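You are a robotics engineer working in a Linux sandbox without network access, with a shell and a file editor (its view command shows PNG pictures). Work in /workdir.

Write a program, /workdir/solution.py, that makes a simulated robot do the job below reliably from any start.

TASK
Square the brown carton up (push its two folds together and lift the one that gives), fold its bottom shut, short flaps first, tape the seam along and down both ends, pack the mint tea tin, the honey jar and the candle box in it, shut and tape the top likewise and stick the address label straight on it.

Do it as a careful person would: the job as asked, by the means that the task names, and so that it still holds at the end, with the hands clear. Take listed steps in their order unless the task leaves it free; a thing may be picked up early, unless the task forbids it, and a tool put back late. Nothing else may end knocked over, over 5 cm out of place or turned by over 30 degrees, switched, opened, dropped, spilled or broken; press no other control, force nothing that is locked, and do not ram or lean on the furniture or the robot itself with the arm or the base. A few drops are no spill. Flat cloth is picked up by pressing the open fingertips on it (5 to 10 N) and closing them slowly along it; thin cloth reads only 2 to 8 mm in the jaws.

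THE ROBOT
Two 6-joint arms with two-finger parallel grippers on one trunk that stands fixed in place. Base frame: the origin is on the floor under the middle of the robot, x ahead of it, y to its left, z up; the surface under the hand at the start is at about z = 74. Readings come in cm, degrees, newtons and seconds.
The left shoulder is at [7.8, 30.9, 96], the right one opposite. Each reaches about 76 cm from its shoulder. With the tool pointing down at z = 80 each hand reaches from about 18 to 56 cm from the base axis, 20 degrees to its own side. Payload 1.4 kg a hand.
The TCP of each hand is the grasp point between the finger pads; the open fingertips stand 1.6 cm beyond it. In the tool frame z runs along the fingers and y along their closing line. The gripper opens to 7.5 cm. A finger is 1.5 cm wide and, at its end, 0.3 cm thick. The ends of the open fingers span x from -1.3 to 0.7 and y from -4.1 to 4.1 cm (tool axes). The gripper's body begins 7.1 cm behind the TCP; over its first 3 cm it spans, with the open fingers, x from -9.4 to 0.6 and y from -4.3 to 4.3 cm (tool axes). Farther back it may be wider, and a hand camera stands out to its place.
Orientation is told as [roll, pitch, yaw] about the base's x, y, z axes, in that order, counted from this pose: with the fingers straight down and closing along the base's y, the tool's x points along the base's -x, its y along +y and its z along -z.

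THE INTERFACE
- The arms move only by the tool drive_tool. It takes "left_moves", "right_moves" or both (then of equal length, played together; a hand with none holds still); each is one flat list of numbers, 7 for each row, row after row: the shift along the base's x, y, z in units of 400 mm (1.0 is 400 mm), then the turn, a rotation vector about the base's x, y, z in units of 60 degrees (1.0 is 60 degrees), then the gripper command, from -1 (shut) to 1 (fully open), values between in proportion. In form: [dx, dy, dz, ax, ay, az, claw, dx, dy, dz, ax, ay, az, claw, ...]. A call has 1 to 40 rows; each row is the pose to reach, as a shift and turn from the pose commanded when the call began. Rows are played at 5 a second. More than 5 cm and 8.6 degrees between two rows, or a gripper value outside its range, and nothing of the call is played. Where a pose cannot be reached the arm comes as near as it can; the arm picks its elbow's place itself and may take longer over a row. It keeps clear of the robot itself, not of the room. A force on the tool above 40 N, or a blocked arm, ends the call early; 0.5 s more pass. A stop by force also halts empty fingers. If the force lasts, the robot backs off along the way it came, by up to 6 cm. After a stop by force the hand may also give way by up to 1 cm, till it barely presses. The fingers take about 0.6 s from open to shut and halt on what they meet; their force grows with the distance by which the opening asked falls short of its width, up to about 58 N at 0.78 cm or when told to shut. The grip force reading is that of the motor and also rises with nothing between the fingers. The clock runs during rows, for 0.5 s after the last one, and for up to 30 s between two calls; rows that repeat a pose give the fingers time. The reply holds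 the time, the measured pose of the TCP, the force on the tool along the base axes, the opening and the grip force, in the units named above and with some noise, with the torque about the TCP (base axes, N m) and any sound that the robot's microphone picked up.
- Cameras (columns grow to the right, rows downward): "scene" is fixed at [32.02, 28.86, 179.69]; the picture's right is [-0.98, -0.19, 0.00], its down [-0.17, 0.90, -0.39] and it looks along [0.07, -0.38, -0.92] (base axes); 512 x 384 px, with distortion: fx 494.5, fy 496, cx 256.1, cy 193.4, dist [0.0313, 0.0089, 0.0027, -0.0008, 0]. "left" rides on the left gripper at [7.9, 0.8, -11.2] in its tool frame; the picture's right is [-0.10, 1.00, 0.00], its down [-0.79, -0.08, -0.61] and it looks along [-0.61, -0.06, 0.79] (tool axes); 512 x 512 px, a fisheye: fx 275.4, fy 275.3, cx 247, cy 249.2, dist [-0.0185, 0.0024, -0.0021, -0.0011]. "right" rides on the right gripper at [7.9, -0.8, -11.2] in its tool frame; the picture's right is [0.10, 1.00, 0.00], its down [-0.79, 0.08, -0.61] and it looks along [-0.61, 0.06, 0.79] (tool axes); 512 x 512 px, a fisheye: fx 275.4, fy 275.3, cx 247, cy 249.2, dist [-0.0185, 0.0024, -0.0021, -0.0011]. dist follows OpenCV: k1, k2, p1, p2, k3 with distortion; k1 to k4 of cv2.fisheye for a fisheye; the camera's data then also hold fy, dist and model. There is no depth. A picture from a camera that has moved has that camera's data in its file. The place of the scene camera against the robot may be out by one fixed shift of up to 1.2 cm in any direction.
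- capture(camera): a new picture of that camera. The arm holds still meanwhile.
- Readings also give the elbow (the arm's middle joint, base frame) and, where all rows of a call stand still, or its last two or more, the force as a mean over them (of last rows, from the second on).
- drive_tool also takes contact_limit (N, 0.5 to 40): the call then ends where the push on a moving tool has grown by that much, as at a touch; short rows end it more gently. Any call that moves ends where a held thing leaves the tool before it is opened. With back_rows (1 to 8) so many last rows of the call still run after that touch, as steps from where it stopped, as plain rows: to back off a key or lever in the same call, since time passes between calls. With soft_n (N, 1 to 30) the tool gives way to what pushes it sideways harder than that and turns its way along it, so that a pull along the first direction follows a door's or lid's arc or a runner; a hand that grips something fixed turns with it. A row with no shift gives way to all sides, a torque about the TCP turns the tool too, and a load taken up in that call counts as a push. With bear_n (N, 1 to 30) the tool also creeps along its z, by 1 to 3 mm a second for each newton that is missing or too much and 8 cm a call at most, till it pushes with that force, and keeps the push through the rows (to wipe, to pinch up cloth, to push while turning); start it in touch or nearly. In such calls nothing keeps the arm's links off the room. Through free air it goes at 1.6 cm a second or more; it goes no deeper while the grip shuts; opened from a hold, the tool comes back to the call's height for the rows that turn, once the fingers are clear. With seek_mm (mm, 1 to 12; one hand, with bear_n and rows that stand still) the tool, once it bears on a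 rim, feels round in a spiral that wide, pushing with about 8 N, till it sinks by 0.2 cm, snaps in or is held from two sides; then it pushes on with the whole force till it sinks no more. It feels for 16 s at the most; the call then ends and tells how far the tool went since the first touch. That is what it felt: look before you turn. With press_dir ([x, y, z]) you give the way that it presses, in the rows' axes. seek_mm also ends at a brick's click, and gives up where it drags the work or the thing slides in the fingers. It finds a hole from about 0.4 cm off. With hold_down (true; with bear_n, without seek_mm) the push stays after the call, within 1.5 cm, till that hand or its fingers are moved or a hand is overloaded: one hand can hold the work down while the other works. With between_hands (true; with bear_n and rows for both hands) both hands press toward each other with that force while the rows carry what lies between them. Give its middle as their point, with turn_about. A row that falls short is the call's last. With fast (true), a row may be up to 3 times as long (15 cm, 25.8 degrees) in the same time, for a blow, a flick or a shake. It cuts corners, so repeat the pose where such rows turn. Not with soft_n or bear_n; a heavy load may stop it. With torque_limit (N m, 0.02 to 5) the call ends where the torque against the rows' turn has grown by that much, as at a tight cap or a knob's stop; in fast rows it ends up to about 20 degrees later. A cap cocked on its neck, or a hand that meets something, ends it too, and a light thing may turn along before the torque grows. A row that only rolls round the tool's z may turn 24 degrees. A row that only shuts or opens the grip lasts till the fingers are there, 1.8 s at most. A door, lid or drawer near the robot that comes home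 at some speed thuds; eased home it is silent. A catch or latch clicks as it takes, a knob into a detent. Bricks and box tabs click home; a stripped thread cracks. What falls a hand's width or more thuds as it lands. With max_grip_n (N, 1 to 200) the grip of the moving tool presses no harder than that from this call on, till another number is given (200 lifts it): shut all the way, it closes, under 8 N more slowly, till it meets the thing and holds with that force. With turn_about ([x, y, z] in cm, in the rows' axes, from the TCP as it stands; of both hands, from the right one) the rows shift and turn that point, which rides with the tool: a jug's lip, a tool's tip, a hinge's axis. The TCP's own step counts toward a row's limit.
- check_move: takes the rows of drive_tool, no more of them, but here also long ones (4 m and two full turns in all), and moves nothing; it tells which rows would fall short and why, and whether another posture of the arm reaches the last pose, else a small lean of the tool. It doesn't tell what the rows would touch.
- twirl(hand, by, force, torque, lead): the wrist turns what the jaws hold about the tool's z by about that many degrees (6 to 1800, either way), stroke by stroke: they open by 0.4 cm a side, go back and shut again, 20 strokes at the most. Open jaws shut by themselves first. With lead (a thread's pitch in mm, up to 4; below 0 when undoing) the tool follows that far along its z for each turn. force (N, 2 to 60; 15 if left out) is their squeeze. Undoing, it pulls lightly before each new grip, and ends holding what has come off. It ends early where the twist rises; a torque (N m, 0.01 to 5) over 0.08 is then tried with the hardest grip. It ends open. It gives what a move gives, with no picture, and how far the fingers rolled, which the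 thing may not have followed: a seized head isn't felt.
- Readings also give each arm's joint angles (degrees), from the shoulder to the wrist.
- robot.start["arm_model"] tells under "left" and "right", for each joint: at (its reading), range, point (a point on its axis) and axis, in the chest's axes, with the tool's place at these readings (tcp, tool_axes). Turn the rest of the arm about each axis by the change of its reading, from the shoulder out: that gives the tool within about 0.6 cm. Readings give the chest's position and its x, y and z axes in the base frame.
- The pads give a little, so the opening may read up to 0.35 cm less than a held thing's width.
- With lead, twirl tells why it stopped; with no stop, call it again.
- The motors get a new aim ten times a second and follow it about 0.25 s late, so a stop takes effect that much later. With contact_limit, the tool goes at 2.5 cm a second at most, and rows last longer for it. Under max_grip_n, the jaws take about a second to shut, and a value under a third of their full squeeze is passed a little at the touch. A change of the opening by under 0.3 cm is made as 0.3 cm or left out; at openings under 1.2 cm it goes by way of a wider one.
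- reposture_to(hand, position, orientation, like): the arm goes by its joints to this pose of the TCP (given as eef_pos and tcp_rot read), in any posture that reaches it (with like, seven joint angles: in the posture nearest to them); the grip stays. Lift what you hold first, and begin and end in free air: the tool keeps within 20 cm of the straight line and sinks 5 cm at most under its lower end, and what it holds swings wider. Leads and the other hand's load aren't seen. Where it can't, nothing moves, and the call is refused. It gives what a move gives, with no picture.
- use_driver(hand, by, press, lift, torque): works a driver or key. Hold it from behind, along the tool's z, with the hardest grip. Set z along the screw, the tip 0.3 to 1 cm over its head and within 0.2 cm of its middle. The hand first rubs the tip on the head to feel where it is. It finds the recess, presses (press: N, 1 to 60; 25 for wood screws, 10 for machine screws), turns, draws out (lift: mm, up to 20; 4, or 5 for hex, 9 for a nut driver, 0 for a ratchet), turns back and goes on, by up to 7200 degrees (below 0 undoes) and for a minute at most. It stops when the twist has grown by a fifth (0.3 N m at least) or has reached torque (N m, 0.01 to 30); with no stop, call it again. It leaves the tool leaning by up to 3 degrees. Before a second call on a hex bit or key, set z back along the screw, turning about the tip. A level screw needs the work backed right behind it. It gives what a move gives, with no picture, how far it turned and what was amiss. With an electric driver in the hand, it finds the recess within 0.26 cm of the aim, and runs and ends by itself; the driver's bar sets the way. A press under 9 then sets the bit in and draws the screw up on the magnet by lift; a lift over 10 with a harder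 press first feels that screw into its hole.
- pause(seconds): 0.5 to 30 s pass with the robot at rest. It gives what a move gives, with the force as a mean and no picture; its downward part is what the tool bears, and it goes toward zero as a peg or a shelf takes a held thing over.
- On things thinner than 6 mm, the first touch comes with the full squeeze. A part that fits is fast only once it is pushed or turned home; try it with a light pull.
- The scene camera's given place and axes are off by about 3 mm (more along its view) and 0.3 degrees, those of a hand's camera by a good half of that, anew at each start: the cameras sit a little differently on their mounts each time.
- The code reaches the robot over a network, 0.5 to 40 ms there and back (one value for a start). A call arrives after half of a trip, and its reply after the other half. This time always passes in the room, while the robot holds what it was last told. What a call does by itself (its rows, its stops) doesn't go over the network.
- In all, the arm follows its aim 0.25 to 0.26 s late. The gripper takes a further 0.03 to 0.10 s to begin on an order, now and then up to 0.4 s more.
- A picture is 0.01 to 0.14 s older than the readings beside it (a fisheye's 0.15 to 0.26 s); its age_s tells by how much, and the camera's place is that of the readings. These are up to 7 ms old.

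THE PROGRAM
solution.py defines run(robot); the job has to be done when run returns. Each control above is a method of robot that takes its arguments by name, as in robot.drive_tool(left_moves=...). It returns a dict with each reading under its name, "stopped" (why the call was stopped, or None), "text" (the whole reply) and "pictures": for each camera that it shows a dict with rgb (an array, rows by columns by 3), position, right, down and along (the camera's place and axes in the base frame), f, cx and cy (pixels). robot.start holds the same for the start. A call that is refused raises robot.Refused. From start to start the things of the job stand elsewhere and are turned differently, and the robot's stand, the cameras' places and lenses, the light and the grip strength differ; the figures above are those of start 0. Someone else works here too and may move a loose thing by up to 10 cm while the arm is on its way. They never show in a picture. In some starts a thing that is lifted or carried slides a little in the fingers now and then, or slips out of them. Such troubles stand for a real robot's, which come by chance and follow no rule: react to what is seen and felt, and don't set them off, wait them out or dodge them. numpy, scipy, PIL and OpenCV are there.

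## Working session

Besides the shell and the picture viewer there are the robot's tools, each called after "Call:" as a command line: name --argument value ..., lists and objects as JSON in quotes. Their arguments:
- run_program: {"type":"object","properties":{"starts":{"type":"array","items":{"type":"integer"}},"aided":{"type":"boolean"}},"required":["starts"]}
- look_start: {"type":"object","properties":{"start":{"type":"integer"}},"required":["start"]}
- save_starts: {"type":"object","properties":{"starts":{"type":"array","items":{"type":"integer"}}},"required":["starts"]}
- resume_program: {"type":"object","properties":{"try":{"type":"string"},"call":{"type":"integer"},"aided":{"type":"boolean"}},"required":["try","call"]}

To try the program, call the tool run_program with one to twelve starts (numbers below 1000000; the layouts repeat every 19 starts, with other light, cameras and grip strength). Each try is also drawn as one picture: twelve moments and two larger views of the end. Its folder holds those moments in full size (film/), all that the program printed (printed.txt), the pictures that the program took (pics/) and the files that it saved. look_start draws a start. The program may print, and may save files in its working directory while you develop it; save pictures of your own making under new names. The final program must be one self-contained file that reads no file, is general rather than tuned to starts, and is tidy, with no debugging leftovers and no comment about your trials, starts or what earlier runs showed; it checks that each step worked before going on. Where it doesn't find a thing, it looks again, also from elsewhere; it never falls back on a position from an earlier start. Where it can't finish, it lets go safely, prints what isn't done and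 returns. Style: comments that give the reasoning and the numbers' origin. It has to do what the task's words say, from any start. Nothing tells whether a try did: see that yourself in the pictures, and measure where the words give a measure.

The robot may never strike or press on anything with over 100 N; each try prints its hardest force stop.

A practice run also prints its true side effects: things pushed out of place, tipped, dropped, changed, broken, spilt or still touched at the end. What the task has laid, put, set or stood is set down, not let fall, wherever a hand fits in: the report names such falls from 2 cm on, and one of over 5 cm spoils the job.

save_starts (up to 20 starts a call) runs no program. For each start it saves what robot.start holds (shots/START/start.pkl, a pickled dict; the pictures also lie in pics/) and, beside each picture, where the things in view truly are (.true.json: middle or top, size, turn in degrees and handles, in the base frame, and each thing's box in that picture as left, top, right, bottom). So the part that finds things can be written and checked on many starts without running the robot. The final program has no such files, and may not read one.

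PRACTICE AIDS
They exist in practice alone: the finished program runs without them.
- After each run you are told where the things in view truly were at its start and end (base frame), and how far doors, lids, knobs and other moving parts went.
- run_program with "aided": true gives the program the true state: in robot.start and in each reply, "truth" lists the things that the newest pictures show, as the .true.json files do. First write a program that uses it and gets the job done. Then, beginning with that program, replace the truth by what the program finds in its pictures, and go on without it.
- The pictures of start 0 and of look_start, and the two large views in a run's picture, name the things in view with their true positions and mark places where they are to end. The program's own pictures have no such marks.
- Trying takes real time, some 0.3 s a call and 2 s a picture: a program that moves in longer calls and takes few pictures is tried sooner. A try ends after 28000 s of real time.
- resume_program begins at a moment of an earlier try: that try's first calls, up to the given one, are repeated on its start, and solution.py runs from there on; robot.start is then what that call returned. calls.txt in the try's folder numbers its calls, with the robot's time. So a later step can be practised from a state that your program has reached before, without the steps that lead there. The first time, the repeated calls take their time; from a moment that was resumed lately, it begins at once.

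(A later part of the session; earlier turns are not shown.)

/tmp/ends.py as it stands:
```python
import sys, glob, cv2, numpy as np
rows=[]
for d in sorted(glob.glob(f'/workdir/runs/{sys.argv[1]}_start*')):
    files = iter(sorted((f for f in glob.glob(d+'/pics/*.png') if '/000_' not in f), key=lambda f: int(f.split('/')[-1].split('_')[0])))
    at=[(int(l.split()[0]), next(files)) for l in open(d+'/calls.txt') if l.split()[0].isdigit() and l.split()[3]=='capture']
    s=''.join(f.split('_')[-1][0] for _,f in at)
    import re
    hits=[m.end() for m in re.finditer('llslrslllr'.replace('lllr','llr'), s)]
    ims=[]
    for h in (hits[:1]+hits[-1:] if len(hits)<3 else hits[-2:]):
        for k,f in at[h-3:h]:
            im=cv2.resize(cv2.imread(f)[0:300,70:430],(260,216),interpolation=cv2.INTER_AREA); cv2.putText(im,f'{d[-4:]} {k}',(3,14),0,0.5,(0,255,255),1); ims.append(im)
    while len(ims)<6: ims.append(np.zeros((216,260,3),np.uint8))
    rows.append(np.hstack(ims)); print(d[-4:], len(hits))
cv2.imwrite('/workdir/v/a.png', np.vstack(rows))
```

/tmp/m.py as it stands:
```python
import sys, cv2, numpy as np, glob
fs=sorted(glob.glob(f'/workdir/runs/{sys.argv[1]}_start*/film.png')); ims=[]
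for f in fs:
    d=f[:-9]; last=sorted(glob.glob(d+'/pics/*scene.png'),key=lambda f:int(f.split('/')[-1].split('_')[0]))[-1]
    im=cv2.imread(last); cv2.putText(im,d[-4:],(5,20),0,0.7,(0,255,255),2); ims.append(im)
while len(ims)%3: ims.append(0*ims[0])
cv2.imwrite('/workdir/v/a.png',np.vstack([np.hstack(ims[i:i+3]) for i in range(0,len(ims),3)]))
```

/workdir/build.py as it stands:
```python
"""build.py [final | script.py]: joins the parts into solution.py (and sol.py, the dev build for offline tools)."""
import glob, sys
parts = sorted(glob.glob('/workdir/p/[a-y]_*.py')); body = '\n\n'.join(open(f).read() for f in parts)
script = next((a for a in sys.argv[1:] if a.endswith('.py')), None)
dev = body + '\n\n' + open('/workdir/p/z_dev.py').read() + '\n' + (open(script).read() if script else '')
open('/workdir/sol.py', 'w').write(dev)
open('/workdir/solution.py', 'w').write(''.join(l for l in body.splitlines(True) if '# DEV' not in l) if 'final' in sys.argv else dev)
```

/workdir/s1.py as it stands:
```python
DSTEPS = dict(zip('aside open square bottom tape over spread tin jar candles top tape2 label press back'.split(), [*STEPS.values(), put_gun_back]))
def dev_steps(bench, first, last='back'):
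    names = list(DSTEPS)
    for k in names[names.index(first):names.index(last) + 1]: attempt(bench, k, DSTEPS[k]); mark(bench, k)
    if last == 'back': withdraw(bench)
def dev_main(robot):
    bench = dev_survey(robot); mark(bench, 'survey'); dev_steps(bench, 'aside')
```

Call:
resume_program --try "150_start4017" --call 859 --aided true

```text
start 4017: the program ran to its end; ended at 1110 s after 187 calls; force stops 0; side effects: none; picture: runs/153_start4017/film.png
truly, at the start (base frame, cm): brown carton middle [34.4, -19.7, 74.2], turned -119.0 degrees; mint tea tin middle [26.8, 19.5, 78.0], turned -85.0 degrees; brown carton inside top [30.8, -17.6, 81.8], turned -119.0 degrees; honey jar middle [27.4, 12.1, 77.8], turned -85.0 degrees; candle box middle [28.1, 4.8, 77.1], turned 5.0 degrees; address label middle [43.6, 6.5, 81.5], turned -94.0 degrees; gift tray middle [27.4, 12.1, 74.7], turned -85.0 degrees; brown carton left wall middle [36.2, -16.6, 74.8], turned to 2.0 degrees (shut 90.0, open 0.0); brown carton back wall middle [27.1, -32.8, 75.1], turned to 178.0 degrees (shut 90.0, open 0.0); brown carton front bottom flap middle [26.9, -15.5, 74.2], turned to 0.0 degrees (shut 90.0, open 0.0); label feeder middle [46.2, 6.4, 77.7], turned -94.0 degrees; brown carton left bottom flap middle [29.0, -12.6, 74.8], turned to 0.0 degrees (shut 90.0, open 0.0); brown carton front top flap middle [42.0, -23.9, 74.2], turned to 0.0 degrees (shut 90.0, open 0.0); brown carton left top flap middle [43.4, -20.7, 74.8], turned to 0.0 degrees (shut 90.0, open 0.0); brown carton back bottom flap middle [19.6, -28.5, 75.1], turned to 0.0 degrees (shut 90.0, open 0.0); brown carton back top flap middle [34.6, -37.0, 75.1], turned to 0.0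 degrees (shut 90.0, open 0.0)
truly, at the end (base frame, cm): brown carton middle [43.6, -17.2, 79.0], turned -57.0 degrees; mint tea tin middle [35.1, -14.2, 78.1], turned -57.0 degrees; brown carton inside top [37.2, -21.5, 74.8], turned -57.0 degrees; honey jar middle [30.7, -18.6, 77.9], turned 151.0 degrees; candle box middle [37.2, -22.3, 76.9], turned 35.0 degrees; address label middle [43.6, 6.5, 81.5], turned -94.0 degrees; brown carton back top flap middle [29.1, -27.5, 86.8], turned to -38.5 degrees (shut 90.0, open 0.0); brown carton front top flap middle [45.2, -16.1, 87.1], turned to -31.4 degrees (shut 90.0, open 0.0); brown carton right top flap middle [44.7, -32.6, 86.7], turned to -31.0 degrees (shut 90.0, open 0.0); brown carton left top flap middle [29.9, -10.7, 86.6], turned to -34.3 degrees (shut 90.0, open 0.0); brown carton back wall middle [31.1, -26.2, 79.0], turned to 92.4 degrees (shut 90.0, open 0.0); brown carton right wall middle [43.5, -31.0, 79.0], turned to 87.6 degrees (shut 90.0, open 0.0); brown carton left wall middle [31.1, -12.4, 79.0], turned to 87.6 degrees (shut 90.0, open 0.0); brown carton back bottom flap middle [34.3, -24.1, 74.2], turned to 90.1 degrees (shut 90.0, open 0.0); brown carton right bottom flap middle [41.3, -27.9, 74.9], turned to 94.4 degrees (shut 90.0, open 0.0); brown carton front bottom flap middle [40.4, -19.3, 74.2], turned to 90.2 degrees (shut 90.0, open 0.0)
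truly, parts that move: brown carton left wall turns from 90 (shut) to 0 (open) degrees: 2 at the start, 2 to 135 on the way, 87.6 at the end; brown carton back wall turns from 90 (shut) to 0 (open) degrees: 178 at the start, 45 to 178 on the way, 92.4 at the end; brown carton front bottom flap turns from 90 (shut) to 0 (open) degrees: 0 at the start, -55.5 to 90.4 on the way, 90.2 at the end; brown carton left bottom flap turns from 90 (shut) to 0 (open) degrees: 0 at the start, 0 to 155.4 on the way, 89.8 at the end; brown carton front top flap turns from 90 (shut) to 0 (open) degrees: 0 at the start, -56.9 to 3.7 on the way, -31.4 at the end; brown carton left top flap turns from 90 (shut) to 0 (open) degrees: 0 at the start, -61.1 to 0.9 on the way, -34.3 at the end; brown carton back bottom flap turns from 90 (shut) to 0 (open) degrees: 0 at the start, -50.2 to 90.5 on the way, 90.1 at the end; brown carton back top flap turns from 90 (shut) to 0 (open) degrees: 0 at the start, -69.1 to 2.4 on the way, -38.5 at the end
wall 228 cpu 34
```

```bash
cd /workdir && grep -a "LOOK\|RETRY\|MARK\|RESUME" runs/153_start4017/out.txt | cut -c1-140; python3 build.py final && python3 lint.py && cp solution.py final_154.py && cp -r p p_bak_154 && diff final_152.py solution.py; grep -c "DEV\|Dev\." solution.py
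```

```text
RESUME /workdir/runs/150_start4017/state_spread.pkl 0.03828427124746139
  LOOK mint tea tin 26.8 19.3 4.3  moved 0.0 -0.0 -1.0 score 0.67 err -0.0 -0.1 0.0 -0.7
  LOOK mint tea tin 26.8 19.5 4.7  moved -0.0 0.1 -0.6 score 0.62 err -0.0 0.0 0.0 -0.3
  LOOK carton 35.6 -15.3 -53.2 skew 93 moved 0.2 0.1 0.2 score 0.54 err 0.0 -0.0 0.0 -0.2
  LOOK mint tea tin 32.7 -8.0 36.6  moved -0.7 0.0 -0.0 score 0.75 err -0.1 -0.0 0.0 0.6
MARK tin call 911 cpu 9 clock None
  LOOK honey jar 27.3 11.9 0.0  moved -0.1 -0.1 0.0 score 0.66 err -0.1 -0.1 0.0 0.0
  LOOK honey jar 27.2 12.0 0.0  moved -0.2 -0.1 0.0 score 0.66 err -0.2 -0.0 0.0 0.0
  LOOK carton 35.5 -15.3 -53.4 skew 93 moved -0.2 -0.0 -0.2 score 0.58 err -0.1 -0.0 0.0 -0.4
  LOOK honey jar 28.6 -12.6 -122.2  moved -0.1 0.1 0.0 score 0.88 err -0.2 -0.0 0.0 -0.0
MARK jar call 959 cpu 17 clock None
  LOOK carton 35.4 -15.4 -52.7 skew 93 moved -0.0 -0.1 0.6 score 0.56 err -0.1 -0.1 0.0 0.3
  LOOK carton 35.5 -15.5 -52.9 skew 93 moved 0.0 -0.1 0.4 score 0.60 err -0.1 -0.2 0.0 0.1
  LOOK carton 37.3 -21.9 -56.4 skew 92 moved 0.4 0.1 -0.3 score 0.57 err -0.0 -0.1 0.0 0.6
  LOOK candle box 28.0 4.6 3.5  moved 0.0 -0.0 -1.3 score 0.88 err -0.1 -0.1 0.0 -1.5
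  LOOK candle box 27.9 4.7 5.3  moved -0.1 0.1 0.5 score 0.79 err -0.2 0.0 0.0 0.3
  LOOK carton 37.3 -21.9 -56.7 skew 92 moved -0.0 0.0 -0.3 score 0.51 err -0.0 -0.1 0.0 0.3
  LOOK candle box 37.1 -22.5 35.0  moved 1.0 0.0 1.3 score 0.67 err -0.1 -0.2 0.0 -0.0
MARK candles call 1046 cpu 34 clock None
unused globals []
2902 lines 145472 bytes; >120: 133 >140: 0 >150: 0 139
[(2862, "print(f'An attempt to find all things failed: {trouble}.')"), (2879, "print(f'An attempt to {name} failed: {trouble}.')"), (2890, "print(f'Nothing is done: {trouble}.')"), (2898, 'print(f\'Not done: {", ".join(list(steps)[number:])}. Reason:')]
1404c1404,1405
<         for _ in range(4):
---
>         expected = self.things[name]
>         for _ in range(3):
1412c1413,1416
<         raise Trouble(f'the {name} does not stay where it is')
---
>         # Where these looks don't agree, a flap may hide the thing from there, and a look from farther off has to do.
>         seen = self.look(expected, *planned, aim=True, **more)
>         bring(self.rig, poses(seen), self.space(), gap, hold=3)
>         return seen
0
```

Call:
run_program --starts '[4053,4054,4055,4056,4057,4058,4060,4061,4069]'

```text
start 4053: the program ran to its end; ended at 1617 s after 1578 calls; force stops 0; side effects: none; picture: runs/154_start4053/film.png
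truly, at the start (base frame, cm): brown carton middle [49.6, -23.2, 74.2], turned -91.0 degrees; mint tea tin middle [35.4, 23.8, 78.0], turned -97.0 degrees; brown carton inside top [45.4, -23.2, 81.8], turned -91.0 degrees; honey jar middle [34.5, 16.4, 77.8], turned -97.0 degrees; candle box middle [33.5, 9.1, 77.1], turned -7.0 degrees; address label middle [48.7, 3.5, 81.5], turned -83.0 degrees; brown carton left bottom flap middle [41.4, -19.6, 74.8], turned to 0.0 degrees (shut 90.0, open 0.0); brown carton front bottom flap middle [40.9, -23.1, 74.2], turned to 0.0 degrees (shut 90.0, open 0.0); brown carton left wall middle [49.6, -19.7, 74.8], turned to 2.0 degrees (shut 90.0, open 0.0); brown carton back bottom flap middle [40.7, -38.1, 75.1], turned to 0.0 degrees (shut 90.0, open 0.0); brown carton back wall middle [49.3, -38.2, 75.1], turned to 178.0 degrees (shut 90.0, open 0.0); brown carton left top flap middle [57.9, -19.9, 74.8], turned to 0.0 degrees (shut 90.0, open 0.0); brown carton front top flap middle [58.2, -23.4, 74.2], turned to 0.0 degrees (shut 90.0, open 0.0); label feeder middle [51.3, 3.8, 77.7], turned -83.0 degrees; gift tray middle [34.5, 16.4, 74.7], turned -97.0 degrees; brown carton back top flap middle [57.9, -38.4, 75.1], turned to 0.0 degrees (shut 90.0, open 0.0)
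truly, at the end (base frame, cm): brown carton middle [44.3, -15.1, 79.0], turned -56.0 degrees; address label middle [35.4, -20.5, 84.1], turned -146.0 degrees; brown carton back top flap middle [35.1, -22.1, 83.8], turned to 90.1 degrees (shut 90.0, open 0.0); brown carton right top flap middle [42.2, -25.8, 82.8], turned to 98.5 degrees (shut 90.0, open 0.0); brown carton back wall middle [31.9, -24.2, 79.0], turned to 92.3 degrees (shut 90.0, open 0.0); brown carton right wall middle [44.4, -28.9, 79.0], turned to 87.7 degrees (shut 90.0, open 0.0); brown carton front top flap middle [41.1, -17.2, 83.9], turned to 89.2 degrees (shut 90.0, open 0.0); red tape gun middle [43.5, -62.3, 76.9], turned 6.0 degrees; brown carton left top flap middle [34.1, -13.5, 83.4], turned to 89.8 degrees (shut 90.0, open 0.0); gift tray middle [34.5, 16.4, 74.7], turned -97.0 degrees; brown carton left wall middle [31.8, -10.4, 79.0], turned to 87.7 degrees (shut 90.0, open 0.0)
truly, parts that move: brown carton left bottom flap turns from 90 (shut) to 0 (open) degrees: 0 at the start, -2.4 to 154.7 on the way, 89.7 at the end; brown carton front bottom flap turns from 90 (shut) to 0 (open) degrees: 0 at the start, -52.4 to 90.4 on the way, 90 at the end; brown carton left wall turns from 90 (shut) to 0 (open) degrees: 2 at the start, 2 to 135 on the way, 87.7 at the end; brown carton back bottom flap turns from 90 (shut) to 0 (open) degrees: 0 at the start, -52.7 to 90.5 on the way, 90 at the end; brown carton back wall turns from 90 (shut) to 0 (open) degrees: 178 at the start, 45 to 178 on the way, 92.3 at the end; brown carton left top flap turns from 90 (shut) to 0 (open) degrees: 0 at the start, -62.6 to 105.2 on the way, 89.8 at the end; brown carton front top flap turns from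 90 (shut) to 0 (open) degrees: 0 at the start, -57.5 to 89.2 on the way, 89.2 at the end; brown carton back top flap turns from 90 (shut) to 0 (open) degrees: 0 at the start, -61.4 to 90.5 on the way, 90.1 at the end

start 4054: the program ran to its end; ended at 1551 s after 1535 calls; force stops 0; side effects: none; picture: runs/154_start4054/film.png
truly, at the start (base frame, cm): brown carton middle [29.7, -19.0, 74.2], turned -93.0 degrees; mint tea tin middle [31.7, 10.4, 78.0], turned 114.0 degrees; brown carton inside top [25.5, -18.7, 81.8], turned -93.0 degrees; honey jar middle [28.8, 17.1, 77.8], turned 114.0 degrees; candle box middle [25.8, 23.9, 77.1], turned -156.0 degrees; address label middle [44.7, 3.8, 81.5], turned -92.0 degrees; brown carton left wall middle [29.9, -15.5, 74.8], turned to 2.0 degrees (shut 90.0, open 0.0); brown carton back wall middle [28.9, -33.9, 75.1], turned to 178.0 degrees (shut 90.0, open 0.0); brown carton front top flap middle [38.4, -19.5, 74.2], turned to 0.0 degrees (shut 90.0, open 0.0); brown carton left top flap middle [38.2, -15.9, 74.8], turned to 0.0 degrees (shut 90.0, open 0.0); gift tray middle [28.8, 17.1, 74.7], turned 114.0 degrees; brown carton back top flap middle [37.5, -34.4, 75.1], turned to 0.0 degrees (shut 90.0, open 0.0); brown carton front bottom flap middle [21.1, -18.5, 74.2], turned to 0.0 degrees (shut 90.0, open 0.0); brown carton left bottom flap middle [21.7, -15.0, 74.8], turned to 0.0 degrees (shut 90.0, open 0.0); brown carton back bottom flap middle [20.3, -33.4, 75.1], turned to 0.0 degrees (shut 90.0, open 0.0); label feeder middle [47.2, 3.7, 77.7], turned -92.0 degrees
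truly, at the end (base frame, cm): brown carton middle [44.3, -18.4, 79.0], turned -59.0 degrees; address label middle [35.8, -22.6, 84.1], turned -150.0 degrees; brown carton back top flap middle [34.7, -24.8, 83.8], turned to 90.1 degrees (shut 90.0, open 0.0); brown carton right top flap middle [41.5, -29.0, 82.9], turned to 98.1 degrees (shut 90.0, open 0.0); brown carton back wall middle [31.4, -26.7, 79.0], turned to 92.3 degrees (shut 90.0, open 0.0); brown carton right wall middle [43.5, -32.2, 79.0], turned to 87.7 degrees (shut 90.0, open 0.0); red tape gun middle [33.1, -60.5, 76.9], turned 10.0 degrees; brown carton front top flap middle [41.0, -20.3, 83.8], turned to 89.8 degrees (shut 90.0, open 0.0); brown carton left top flap middle [34.2, -16.1, 83.4], turned to 89.8 degrees (shut 90.0, open 0.0); gift tray middle [28.8, 17.1, 74.7], turned 114.0 degrees; brown carton left wall middle [32.1, -12.9, 79.0], turned to 87.7 degrees (shut 90.0, open 0.0); leaflet middle [62.5, -26.2, 87.3], turned -82.0 degrees
truly, parts that move: brown carton left wall turns from 90 (shut) to 0 (open) degrees: 2 at the start, 2 to 135 on the way, 87.7 at the end; brown carton back wall turns from 90 (shut) to 0 (open) degrees: 178 at the start, 45 to 178 on the way, 92.3 at the end; brown carton front top flap turns from 90 (shut) to 0 (open) degrees: 0 at the start, -60.2 to 89.8 on the way, 89.8 at the end; brown carton left top flap turns from 90 (shut) to 0 (open) degrees: 0 at the start, -58 to 103.3 on the way, 89.8 at the end; brown carton back top flap turns from 90 (shut) to 0 (open) degrees: 0 at the start, -55.4 to 90.5 on the way, 90.1 at the end; brown carton front bottom flap turns from 90 (shut) to 0 (open) degrees: 0 at the start, -50.3 to 90.4 on the way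, 90 at the end; brown carton left bottom flap turns from 90 (shut) to 0 (open) degrees: 0 at the start, 0 to 153.8 on the way, 89.7 at the end; brown carton back bottom flap turns from 90 (shut) to 0 (open) degrees: 0 at the start, -55.1 to 90.4 on the way, 90 at the end

start 4055: the program ran to its end; ended at 1641 s after 1639 calls; force stops 0; side effects: none; picture: runs/154_start4055/film.png
truly, at the start (base frame, cm): brown carton middle [34.4, -19.7, 74.2], turned -119.0 degrees; mint tea tin middle [26.8, 19.5, 78.0], turned -85.0 degrees; brown carton inside top [30.8, -17.6, 81.8], turned -119.0 degrees; honey jar middle [27.4, 12.1, 77.8], turned -85.0 degrees; candle box middle [28.1, 4.8, 77.1], turned 5.0 degrees; address label middle [43.6, 6.5, 81.5], turned -94.0 degrees; gift tray middle [27.4, 12.1, 74.7], turned -85.0 degrees; label feeder middle [46.2, 6.4, 77.7], turned -94.0 degrees; brown carton left bottom flap middle [29.0, -12.6, 74.8], turned to 0.0 degrees (shut 90.0, open 0.0); brown carton front bottom flap middle [26.9, -15.5, 74.2], turned to 0.0 degrees (shut 90.0, open 0.0); brown carton left wall middle [36.2, -16.6, 74.8], turned to 2.0 degrees (shut 90.0, open 0.0); brown carton back bottom flap middle [19.6, -28.5, 75.1], turned to 0.0 degrees (shut 90.0, open 0.0); brown carton left top flap middle [43.4, -20.7, 74.8], turned to 0.0 degrees (shut 90.0, open 0.0); brown carton back wall middle [27.1, -32.8, 75.1], turned to 178.0 degrees (shut 90.0, open 0.0); brown carton front top flap middle [42.0, -23.9, 74.2], turned to 0.0 degrees (shut 90.0, open 0.0); brown carton right wall middle [25.4, -35.8, 74.4], turned to 2.0 degrees (shut 90.0, open 0.0)
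truly, at the end (base frame, cm): brown carton middle [44.5, -15.3, 79.0], turned -58.0 degrees; address label middle [35.9, -21.2, 84.0], turned -149.0 degrees; red tape gun middle [31.9, -55.3, 76.9], turned 8.0 degrees; brown carton back top flap middle [35.0, -22.0, 83.8], turned to 90.2 degrees (shut 90.0, open 0.0); brown carton right top flap middle [41.9, -26.0, 82.9], turned to 97.5 degrees (shut 90.0, open 0.0); brown carton back wall middle [31.8, -24.0, 79.0], turned to 92.5 degrees (shut 90.0, open 0.0); brown carton right wall middle [44.1, -29.2, 79.0], turned to 87.5 degrees (shut 90.0, open 0.0); brown carton front top flap middle [41.2, -17.4, 83.8], turned to 89.9 degrees (shut 90.0, open 0.0); brown carton left top flap middle [34.3, -13.4, 83.4], turned to 89.8 degrees (shut 90.0, open 0.0); brown carton back bottom flap middle [35.0, -22.0, 74.2], turned to 90.0 degrees (shut 90.0, open 0.0); brown carton left wall middle [32.2, -10.2, 79.0], turned to 87.5 degrees (shut 90.0, open 0.0)
truly, parts that move: brown carton left bottom flap turns from 90 (shut) to 0 (open) degrees: 0 at the start, -0.2 to 155.6 on the way, 89.7 at the end; brown carton front bottom flap turns from 90 (shut) to 0 (open) degrees: 0 at the start, -51.8 to 90.4 on the way, 90 at the end; brown carton left wall turns from 90 (shut) to 0 (open) degrees: 2 at the start, 2 to 135 on the way, 87.5 at the end; brown carton back bottom flap turns from 90 (shut) to 0 (open) degrees: 0 at the start, -54.6 to 90.6 on the way, 90 at the end; brown carton left top flap turns from 90 (shut) to 0 (open) degrees: 0 at the start, -62.4 to 106.4 on the way, 89.8 at the end; brown carton back wall turns from 90 (shut) to 0 (open) degrees: 178 at the start, 45 to 178 on the way, 92.5 at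 the end; brown carton front top flap turns from 90 (shut) to 0 (open) degrees: 0 at the start, -74 to 89.9 on the way, 89.9 at the end; brown carton right wall turns from 90 (shut) to 0 (open) degrees: 2 at the start, 2 to 135 on the way, 87.5 at the end
An attempt to pack the mint tea tin failed: stopped in row 4 (left hand): the held thing left the tool; the commanded pose is now the measured one.

start 4056: the program ran to its end; ended at 1606 s after 1585 calls; force stops 0; side effects: none; picture: runs/154_start4056/film.png
truly, at the start (base frame, cm): brown carton middle [34.6, -24.7, 74.2], turned -117.0 degrees; mint tea tin middle [27.6, 5.9, 78.0], turned 96.0 degrees; brown carton inside top [30.9, -22.8, 81.8], turned -117.0 degrees; honey jar middle [26.8, 13.2, 77.8], turned 96.0 degrees; candle box middle [26.0, 20.6, 77.1], turned -174.0 degrees; address label middle [44.8, 10.1, 81.5], turned -92.0 degrees; brown carton left wall middle [36.2, -21.6, 74.8], turned to 2.0 degrees (shut 90.0, open 0.0); brown carton left top flap middle [43.5, -25.3, 74.8], turned to 0.0 degrees (shut 90.0, open 0.0); gift tray middle [26.8, 13.2, 74.7], turned 96.0 degrees; brown carton front top flap middle [42.3, -28.6, 74.2], turned to 0.0 degrees (shut 90.0, open 0.0); brown carton left bottom flap middle [28.9, -17.8, 74.8], turned to 0.0 degrees (shut 90.0, open 0.0); brown carton front bottom flap middle [26.9, -20.7, 74.2], turned to 0.0 degrees (shut 90.0, open 0.0); brown carton back wall middle [27.8, -38.0, 75.1], turned to 178.0 degrees (shut 90.0, open 0.0); brown carton back top flap middle [35.4, -42.0, 75.1], turned to 0.0 degrees (shut 90.0, open 0.0); brown carton back bottom flap middle [20.1, -34.1, 75.1], turned to 0.0 degrees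 (shut 90.0, open 0.0); brown carton right wall middle [26.1, -41.2, 74.4], turned to 2.0 degrees (shut 90.0, open 0.0)
truly, at the end (base frame, cm): brown carton middle [43.2, -19.3, 79.0], turned -60.0 degrees; address label middle [34.4, -24.0, 84.0], turned -150.0 degrees; brown carton back top flap middle [33.5, -25.6, 83.8], turned to 90.1 degrees (shut 90.0, open 0.0); brown carton right top flap middle [40.2, -29.9, 82.8], turned to 99.5 degrees (shut 90.0, open 0.0); brown carton back wall middle [30.2, -27.5, 79.0], turned to 92.4 degrees (shut 90.0, open 0.0); brown carton right wall middle [42.2, -33.1, 79.0], turned to 87.6 degrees (shut 90.0, open 0.0); brown carton front top flap middle [39.9, -21.2, 83.8], turned to 89.8 degrees (shut 90.0, open 0.0); brown carton left top flap middle [33.1, -16.9, 83.4], turned to 89.8 degrees (shut 90.0, open 0.0); red tape gun middle [34.4, -64.9, 76.9], turned 0.0 degrees; brown carton left wall middle [31.1, -13.7, 79.0], turned to 87.6 degrees (shut 90.0, open 0.0); gift tray middle [26.8, 13.2, 74.7], turned 96.0 degrees
truly, parts that move: brown carton left wall turns from 90 (shut) to 0 (open) degrees: 2 at the start, 2 to 135 on the way, 87.6 at the end; brown carton left top flap turns from 90 (shut) to 0 (open) degrees: 0 at the start, -60.6 to 105 on the way, 89.8 at the end; brown carton front top flap turns from 90 (shut) to 0 (open) degrees: 0 at the start, -57.7 to 89.8 on the way, 89.8 at the end; brown carton left bottom flap turns from 90 (shut) to 0 (open) degrees: 0 at the start, -3.4 to 160.6 on the way, 89.7 at the end; brown carton front bottom flap turns from 90 (shut) to 0 (open) degrees: 0 at the start, -48.9 to 90.5 on the way, 90 at the end; brown carton back wall turns from 90 (shut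) to 0 (open) degrees: 178 at the start, 45 to 178 on the way, 92.4 at the end; brown carton back top flap turns from 90 (shut) to 0 (open) degrees: 0 at the start, -49.1 to 90.6 on the way, 90.1 at the end; brown carton back bottom flap turns from 90 (shut) to 0 (open) degrees: 0 at the start, -56.9 to 90.4 on the way, 90 at the end

start 4057: the program ran to its end; ended at 1579 s after 1562 calls; force stops 0; side effects: none; picture: runs/154_start4057/film.png
truly, at the start (base frame, cm): brown carton middle [44.2, -20.5, 74.2], turned -89.0 degrees; mint tea tin middle [30.5, 5.9, 78.0], turned 1.0 degrees; brown carton inside top [40.0, -20.6, 81.8], turned -89.0 degrees; honey jar middle [37.9, 6.1, 77.8], turned 1.0 degrees; candle box middle [45.3, 6.2, 77.1], turned 91.0 degrees; address label middle [55.4, 10.3, 81.5], turned -78.0 degrees; brown carton front bottom flap middle [35.6, -20.7, 74.2], turned to 0.0 degrees (shut 90.0, open 0.0); brown carton left bottom flap middle [35.9, -17.2, 74.8], turned to 0.0 degrees (shut 90.0, open 0.0); brown carton back bottom flap middle [35.9, -35.7, 75.1], turned to 0.0 degrees (shut 90.0, open 0.0); brown carton left wall middle [44.1, -17.0, 74.8], turned to 2.0 degrees (shut 90.0, open 0.0); brown carton back wall middle [44.6, -35.5, 75.1], turned to 178.0 degrees (shut 90.0, open 0.0); brown carton left top flap middle [52.4, -16.8, 74.8], turned to 0.0 degrees (shut 90.0, open 0.0); brown carton front top flap middle [52.8, -20.3, 74.2], turned to 0.0 degrees (shut 90.0, open 0.0); brown carton back top flap middle [53.2, -35.3, 75.1], turned to 0.0 degrees (shut 90.0, open 0.0); red tape gun middle [43.2, -54.5, 76.9], turned 18.0 degrees; gift tray middle [37.9, 6.1, 74.7], turned 1.0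 degrees
truly, at the end (base frame, cm): brown carton middle [45.2, -14.3, 79.0], turned -56.0 degrees; address label middle [36.6, -19.1, 84.0], turned -146.0 degrees; brown carton back top flap middle [35.6, -20.7, 83.8], turned to 90.2 degrees (shut 90.0, open 0.0); brown carton right top flap middle [42.9, -24.7, 82.9], turned to 98.2 degrees (shut 90.0, open 0.0); brown carton back wall middle [32.4, -22.8, 79.0], turned to 90.1 degrees (shut 90.0, open 0.0); red tape gun middle [43.6, -54.6, 76.9], turned 19.0 degrees; brown carton right wall middle [45.0, -27.9, 79.0], turned to 89.9 degrees (shut 90.0, open 0.0); brown carton front top flap middle [42.0, -16.4, 83.8], turned to 89.8 degrees (shut 90.0, open 0.0); brown carton left top flap middle [34.7, -12.4, 83.4], turned to 89.9 degrees (shut 90.0, open 0.0); brown carton left wall middle [32.6, -9.2, 79.0], turned to 89.9 degrees (shut 90.0, open 0.0)
truly, parts that move: brown carton front bottom flap turns from 90 (shut) to 0 (open) degrees: 0 at the start, -52.8 to 90.8 on the way, 90 at the end; brown carton left bottom flap turns from 90 (shut) to 0 (open) degrees: 0 at the start, -0.2 to 157.1 on the way, 89.7 at the end; brown carton back bottom flap turns from 90 (shut) to 0 (open) degrees: 0 at the start, -51.8 to 90.7 on the way, 90 at the end; brown carton left wall turns from 90 (shut) to 0 (open) degrees: 2 at the start, 2 to 135 on the way, 89.9 at the end; brown carton back wall turns from 90 (shut) to 0 (open) degrees: 178 at the start, 45 to 178 on the way, 90.1 at the end; brown carton left top flap turns from 90 (shut) to 0 (open) degrees: 0 at the start, -59.1 to 105.8 on the way, 89.9 at the end; brown carton front top flap turns from 90 (shut) to 0 (open) degrees: 0 at the start,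 -48.2 to 90.3 on the way, 89.8 at the end; brown carton back top flap turns from 90 (shut) to 0 (open) degrees: 0 at the start, -75 to 90.9 on the way, 90.2 at the end

start 4058: the program ran to its end; ended at 1555 s after 1579 calls; force stops 0; side effects: none; picture: runs/154_start4058/film.png
truly, at the start (base frame, cm): brown carton middle [33.3, -10.8, 74.2], turned -102.0 degrees; mint tea tin middle [26.4, 31.3, 78.0], turned -98.0 degrees; brown carton inside top [29.2, -9.9, 81.8], turned -102.0 degrees; honey jar middle [25.4, 24.0, 77.8], turned -98.0 degrees; candle box middle [24.5, 16.6, 77.1], turned -8.0 degrees; address label middle [41.7, 19.3, 81.5], turned -65.0 degrees; label feeder middle [44.1, 20.4, 77.7], turned -65.0 degrees; gift tray middle [25.4, 24.0, 74.7], turned -98.0 degrees; brown carton left wall middle [34.1, -7.4, 74.8], turned to 2.0 degrees (shut 90.0, open 0.0); brown carton left bottom flap middle [26.0, -5.7, 74.8], turned to 0.0 degrees (shut 90.0, open 0.0); brown carton front bottom flap middle [24.9, -9.0, 74.2], turned to 0.0 degrees (shut 90.0, open 0.0); brown carton left top flap middle [42.1, -9.1, 74.8], turned to 0.0 degrees (shut 90.0, open 0.0); brown carton front top flap middle [41.8, -12.6, 74.2], turned to 0.0 degrees (shut 90.0, open 0.0); brown carton back wall middle [30.2, -25.5, 75.1], turned to 178.0 degrees (shut 90.0, open 0.0); brown carton back bottom flap middle [21.8, -23.7, 75.1], turned to 0.0 degrees (shut 90.0, open 0.0); brown carton back top flap middle [38.6, -27.3, 75.1], turned to 0.0 degrees (shut 90.0, open 0.0)
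truly, at the end (base frame, cm): brown carton middle [45.2, -15.0, 79.0], turned -57.0 degrees; address label middle [36.8, -20.5, 84.2], turned -148.0 degrees; red tape gun middle [36.2, -48.4, 76.9], turned 17.0 degrees; brown carton back top flap middle [35.9, -21.8, 83.8], turned to 90.1 degrees (shut 90.0, open 0.0); brown carton right top flap middle [42.9, -25.7, 82.9], turned to 98.3 degrees (shut 90.0, open 0.0); brown carton back wall middle [32.7, -23.9, 79.0], turned to 92.5 degrees (shut 90.0, open 0.0); brown carton right wall middle [45.0, -28.8, 79.0], turned to 87.5 degrees (shut 90.0, open 0.0); gift tray middle [25.4, 24.0, 74.7], turned -98.0 degrees; brown carton front top flap middle [42.0, -17.1, 83.9], turned to 88.7 degrees (shut 90.0, open 0.0); brown carton left top flap middle [35.1, -13.2, 83.4], turned to 89.8 degrees (shut 90.0, open 0.0); brown carton back bottom flap middle [35.9, -21.8, 74.2], turned to 90.0 degrees (shut 90.0, open 0.0); label feeder middle [44.1, 20.4, 77.7], turned -65.0 degrees; brown carton left wall middle [32.9, -10.1, 79.0], turned to 87.5 degrees (shut 90.0, open 0.0); yellow t-shirt middle [51.7, -68.7, 76.3], its own corners (two of the hem, then the upper outer ends) [[53.7, -77.5, 74.2], [59.6, -70.5, 75.5], [60.5, -63.1, 75.1], [41.6, -72.1, 74.1]], the middle of its top edge [55.0, -57.9, 75.4], 24% lying open
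truly, parts that move: brown carton left wall turns from 90 (shut) to 0 (open) degrees: 2 at the start, 2 to 135 on the way, 87.5 at the end; brown carton left bottom flap turns from 90 (shut) to 0 (open) degrees: 0 at the start, -9.6 to 159.4 on the way, 89.7 at the end; brown carton front bottom flap turns from 90 (shut) to 0 (open) degrees: 0 at the start, -48.3 to 90.5 on the way, 90 at the end; brown carton left top flap turns from 90 (shut) to 0 (open) degrees: 0 at the start, -57.9 to 106.3 on the way, 89.8 at the end; brown carton front top flap turns from 90 (shut) to 0 (open) degrees: 0 at the start, -48.7 to 88.7 on the way, 88.7 at the end; brown carton back wall turns from 90 (shut) to 0 (open) degrees: 178 at the start, 45 to 178 on the way, 92.5 at the end; brown carton back bottom flap turns from 90 (shut) to 0 (open) degrees: 0 at the start, -57.4 to 90.5 on the way, 90 at the end; brown carton back top flap turns from 90 (shut) to 0 (open) degrees: 0 at the start, -45.9 to 90.5 on the way, 90.1 at the end
An attempt to spread its top flaps failed: the right hand is held up.

start 4060: the program ran to its end; ended at 1611 s after 1600 calls; force stops 0; side effects: none; picture: runs/154_start4060/film.png
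truly, at the start (base frame, cm): brown carton middle [39.9, -14.6, 74.2], turned -107.0 degrees; mint tea tin middle [30.8, 22.9, 78.0], turned -64.0 degrees; brown carton inside top [35.9, -13.3, 81.8], turned -107.0 degrees; honey jar middle [34.1, 16.3, 77.8], turned -64.0 degrees; candle box middle [37.3, 9.6, 77.1], turned 26.0 degrees; address label middle [50.8, 13.4, 81.5], turned -85.0 degrees; gift tray middle [34.1, 16.3, 74.7], turned -64.0 degrees; brown carton front bottom flap middle [31.7, -12.0, 74.2], turned to 0.0 degrees (shut 90.0, open 0.0); brown carton left bottom flap middle [33.1, -8.8, 74.8], turned to 0.0 degrees (shut 90.0, open 0.0); brown carton left wall middle [41.0, -11.2, 74.8], turned to 2.0 degrees (shut 90.0, open 0.0); brown carton back bottom flap middle [27.2, -26.3, 75.1], turned to 0.0 degrees (shut 90.0, open 0.0); brown carton back wall middle [35.4, -28.9, 75.1], turned to 178.0 degrees (shut 90.0, open 0.0); brown carton left top flap middle [48.9, -13.7, 74.8], turned to 0.0 degrees (shut 90.0, open 0.0); brown carton front top flap middle [48.2, -17.2, 74.2], turned to 0.0 degrees (shut 90.0, open 0.0); label feeder middle [53.4, 13.6, 77.7], turned -85.0 degrees; brown carton back top flap middle [43.7, -31.5, 75.1], turned to 0.0 degrees (shut 90.0, open 0.0)
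truly, at the end (base frame, cm): brown carton middle [45.2, -15.2, 79.0], turned -56.0 degrees; address label middle [36.2, -20.6, 84.2], turned -146.0 degrees; brown carton back top flap middle [35.6, -21.6, 83.8], turned to 90.1 degrees (shut 90.0, open 0.0); brown carton right top flap middle [42.9, -25.6, 82.9], turned to 98.2 degrees (shut 90.0, open 0.0); brown carton back wall middle [32.4, -23.7, 79.0], turned to 89.9 degrees (shut 90.0, open 0.0); red tape gun middle [38.5, -58.1, 76.9], turned -17.0 degrees; brown carton right wall middle [45.0, -28.7, 79.0], turned to 90.1 degrees (shut 90.0, open 0.0); brown carton front top flap middle [42.0, -17.3, 83.9], turned to 88.0 degrees (shut 90.0, open 0.0); brown carton left top flap middle [34.6, -13.3, 83.4], turned to 89.8 degrees (shut 90.0, open 0.0); gift tray middle [34.1, 16.3, 74.7], turned -64.0 degrees; brown carton left wall middle [32.5, -10.2, 79.0], turned to 90.1 degrees (shut 90.0, open 0.0)
truly, parts that move: brown carton front bottom flap turns from 90 (shut) to 0 (open) degrees: 0 at the start, -54.6 to 90.7 on the way, 90 at the end; brown carton left bottom flap turns from 90 (shut) to 0 (open) degrees: 0 at the start, 0 to 153.2 on the way, 89.7 at the end; brown carton left wall turns from 90 (shut) to 0 (open) degrees: 2 at the start, 2 to 135 on the way, 90.1 at the end; brown carton back bottom flap turns from 90 (shut) to 0 (open) degrees: 0 at the start, -50.7 to 90.7 on the way, 90 at the end; brown carton back wall turns from 90 (shut) to 0 (open) degrees: 178 at the start, 45 to 178 on the way, 89.9 at the end; brown carton left top flap turns from 90 (shut) to 0 (open) degrees: 0 at the start, -63 to 107.5 on the way, 89.8 at the end; brown carton front top flap turns from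 90 (shut) to 0 (open) degrees: 0 at the start, -47.8 to 90.3 on the way, 88 at the end; brown carton back top flap turns from 90 (shut) to 0 (open) degrees: 0 at the start, -51.4 to 90.9 on the way, 90.1 at the end
An attempt to spread its top flaps failed: the left hand is held up.

start 4061: the program ran to its end; ended at 1520 s after 1557 calls; force stops 0; side effects: none; picture: runs/154_start4061/film.png
truly, at the start (base frame, cm): brown carton middle [27.3, -21.2, 74.2], turned -84.0 degrees; mint tea tin middle [27.8, 3.5, 78.0], turned 82.0 degrees; brown carton inside top [23.1, -21.7, 81.8], turned -84.0 degrees; honey jar middle [28.8, 10.8, 77.8], turned 82.0 degrees; candle box middle [29.9, 18.2, 77.1], turned 172.0 degrees; address label middle [44.9, 10.5, 81.5], turned -87.0 degrees; brown carton back top flap middle [37.4, -35.2, 75.1], turned to 0.0 degrees (shut 90.0, open 0.0); brown carton front top flap middle [35.9, -20.3, 74.2], turned to 0.0 degrees (shut 90.0, open 0.0); brown carton back wall middle [28.9, -36.1, 75.1], turned to 178.0 degrees (shut 90.0, open 0.0); brown carton left top flap middle [35.1, -16.9, 74.8], turned to 0.0 degrees (shut 90.0, open 0.0); brown carton left wall middle [26.9, -17.7, 74.8], turned to 2.0 degrees (shut 90.0, open 0.0); brown carton back bottom flap middle [20.3, -37.1, 75.1], turned to 0.0 degrees (shut 90.0, open 0.0); brown carton front bottom flap middle [18.7, -22.2, 74.2], turned to 0.0 degrees (shut 90.0, open 0.0); brown carton left bottom flap middle [18.7, -18.6, 74.8], turned to 0.0 degrees (shut 90.0, open 0.0); leaflet middle [63.8, -30.1, 87.3], turned -86.0 degrees; gift tray middle [28.8, 10.8, 74.7], turned 82.0 degrees
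truly, at the end (base frame, cm): brown carton middle [43.7, -16.6, 79.0], turned -57.0 degrees; address label middle [35.1, -21.8, 84.0], turned -148.0 degrees; brown carton back top flap middle [34.4, -23.4, 83.8], turned to 90.2 degrees (shut 90.0, open 0.0); brown carton right top flap middle [41.4, -27.3, 82.9], turned to 97.8 degrees (shut 90.0, open 0.0); brown carton back wall middle [31.2, -25.5, 79.0], turned to 92.3 degrees (shut 90.0, open 0.0); red tape gun middle [32.7, -61.1, 76.9], turned -20.0 degrees; brown carton right wall middle [43.6, -30.4, 79.0], turned to 87.7 degrees (shut 90.0, open 0.0); brown carton front top flap middle [40.5, -18.7, 83.8], turned to 90.1 degrees (shut 90.0, open 0.0); brown carton left top flap middle [33.5, -14.8, 83.4], turned to 89.9 degrees (shut 90.0, open 0.0); brown carton left wall middle [31.3, -11.7, 79.0], turned to 87.7 degrees (shut 90.0, open 0.0)
truly, parts that move: brown carton back top flap turns from 90 (shut) to 0 (open) degrees: 0 at the start, -72.5 to 90.5 on the way, 90.2 at the end; brown carton front top flap turns from 90 (shut) to 0 (open) degrees: 0 at the start, -53.5 to 90.1 on the way, 90.1 at the end; brown carton back wall turns from 90 (shut) to 0 (open) degrees: 178 at the start, 45 to 178 on the way, 92.3 at the end; brown carton left top flap turns from 90 (shut) to 0 (open) degrees: 0 at the start, -58.9 to 105.6 on the way, 89.9 at the end; brown carton left wall turns from 90 (shut) to 0 (open) degrees: 2 at the start, 2 to 135 on the way, 87.7 at the end; brown carton back bottom flap turns from 90 (shut) to 0 (open) degrees: 0 at the start, -51.9 to 90.5 on the way, 90 at the end; brown carton front bottom flap turns from 90 (shut) to 0 (open) degrees: 0 at the start, -53.4 to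 90.4 on the way, 90 at the end; brown carton left bottom flap turns from 90 (shut) to 0 (open) degrees: 0 at the start, 0 to 154.2 on the way, 89.7 at the end

start 4069: the program ran to its end; ended at 589 s after 478 calls; force stops 0; side effects: none; picture: runs/154_start4069/film.png
truly, at the start (base frame, cm): mint tea tin middle [31.1, 2.7, 78.0], turned 95.0 degrees; brown carton inside top [33.3, -16.0, 81.8], turned -90.0 degrees; honey jar middle [30.4, 10.1, 77.8], turned 95.0 degrees; candle box middle [29.7, 17.5, 77.1], turned -175.0 degrees; address label middle [49.4, 12.0, 81.5], turned -90.0 degrees; brown carton left bottom flap middle [29.3, -12.5, 74.8], turned to 0.0 degrees (shut 90.0, open 0.0); brown carton front bottom flap middle [28.9, -16.0, 74.2], turned to 0.0 degrees (shut 90.0, open 0.0); gift tray middle [30.4, 10.1, 74.7], turned 95.0 degrees; brown carton left wall middle [37.5, -12.5, 74.8], turned to 2.0 degrees (shut 90.0, open 0.0); brown carton left top flap middle [45.8, -12.5, 74.8], turned to 0.0 degrees (shut 90.0, open 0.0); brown carton back bottom flap middle [28.9, -31.0, 75.1], turned to 0.0 degrees (shut 90.0, open 0.0); brown carton front top flap middle [46.2, -16.0, 74.2], turned to 0.0 degrees (shut 90.0, open 0.0); brown carton back wall middle [37.5, -31.0, 75.1], turned to 178.0 degrees (shut 90.0, open 0.0); brown carton back top flap middle [46.2, -31.0, 75.1], turned to 0.0 degrees (shut 90.0, open 0.0); label feeder middle [52.0, 12.0, 77.7], turned -90.0 degrees; leaflet middle [69.0, -20.0, 87.3], turned -90.0 degrees
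truly, at the end (base frame, cm): brown carton middle [34.8, -29.8, 86.4], turned -59.0 degrees; mint tea tin middle [31.1, 2.7, 78.0], turned 95.0 degrees; brown carton inside top [41.3, -25.9, 90.6], turned -59.0 degrees; honey jar middle [30.4, 10.1, 77.8], turned 95.0 degrees; candle box middle [29.7, 17.5, 77.1], turned -175.0 degrees; address label middle [49.4, 12.0, 81.5], turned -90.0 degrees; brown carton front bottom flap middle [33.4, -30.6, 94.7], turned to -24.2 degrees (shut 90.0, open 0.0); brown carton right bottom flap middle [46.7, -34.5, 94.2], turned to 29.2 degrees (shut 90.0, open 0.0); brown carton right wall middle [47.5, -36.2, 86.4], turned to 83.6 degrees (shut 90.0, open 0.0); brown carton left bottom flap middle [36.6, -18.3, 94.4], turned to 22.4 degrees (shut 90.0, open 0.0); brown carton front top flap middle [34.8, -29.8, 77.8], turned to 1.5 degrees (shut 90.0, open 0.0); brown carton back bottom flap middle [50.0, -22.6, 94.7], turned to -23.7 degrees (shut 90.0, open 0.0); red tape gun middle [40.7, -55.3, 76.9], turned 1.0 degrees; brown carton left wall middle [36.0, -17.0, 86.4], turned to 83.6 degrees (shut 90.0, open 0.0); brown carton right top flap middle [47.5, -36.1, 78.2], turned to 0.9 degrees (shut 90.0, open 0.0); brown carton back wall middle [48.7, -23.3, 86.4], turned to 96.4 degrees (shut 90.0, open 0.0)
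truly, parts that move: brown carton left bottom flap turns from 90 (shut) to 0 (open) degrees: 0 at the start, 0 to 47.9 on the way, 22.4 at the end; brown carton front bottom flap turns from 90 (shut) to 0 (open) degrees: 0 at the start, -51 to 0.2 on the way, -24.2 at the end; brown carton left wall turns from 90 (shut) to 0 (open) degrees: 2 at the start, 2 to 135 on the way, 83.6 at the end; brown carton left top flap turns from 90 (shut) to 0 (open) degrees: 0 at the start, -1.9 to 3.2 on the way, -1.3 at the end; brown carton back bottom flap turns from 90 (shut) to 0 (open) degrees: 0 at the start, -54.6 to 6.1 on the way, -23.7 at the end; brown carton front top flap turns from 90 (shut) to 0 (open) degrees: 0 at the start, -2.8 to 3 on the way, 1.5 at the end; brown carton back wall turns from 90 (shut) to 0 (open) degrees: 178 at the start, 45 to 178 on the way, 96.4 at the end; brown carton back top flap turns from 90 (shut) to 0 (open) degrees: 0 at the start, -0.3 to 0.3 on the way, 0.3 at the end
An attempt to fold its bottom failed: the carton has been shoved from its place.
An attempt to fold its bottom failed: no hand can take the carton by its flap.
An attempt to fold its bottom failed: no hand can take the carton by its flap.
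An attempt to fold its bottom failed: no hand can take the carton by its flap.
An attempt to fold its bottom failed: no hand can take the carton by its flap.
Not done: fold its bottom, tape its bottom, turn it over, spread its top flaps, pack the mint tea tin, pack the honey jar, pack the candle box, fold the top, tape the top, lay the label on, press the label down. Reason: no hand can take the carton by its flap.
```

```bash
cd /workdir && cmp solution.py final_154.py && echo same && wc -l solution.py && python3 /tmp/m.py 154 && cp v/a.png v/last154.png && python3 /tmp/ends.py 154 && cp v/a.png v/ends154.png; grep -n "truth\|open(\|imwrite\|pickle" solution.py | head
```

```text
same
2901 solution.py
4053 2
4054 2
4055 2
4056 2
4057 2
4058 2
4060 2
4061 2
4069 0
```

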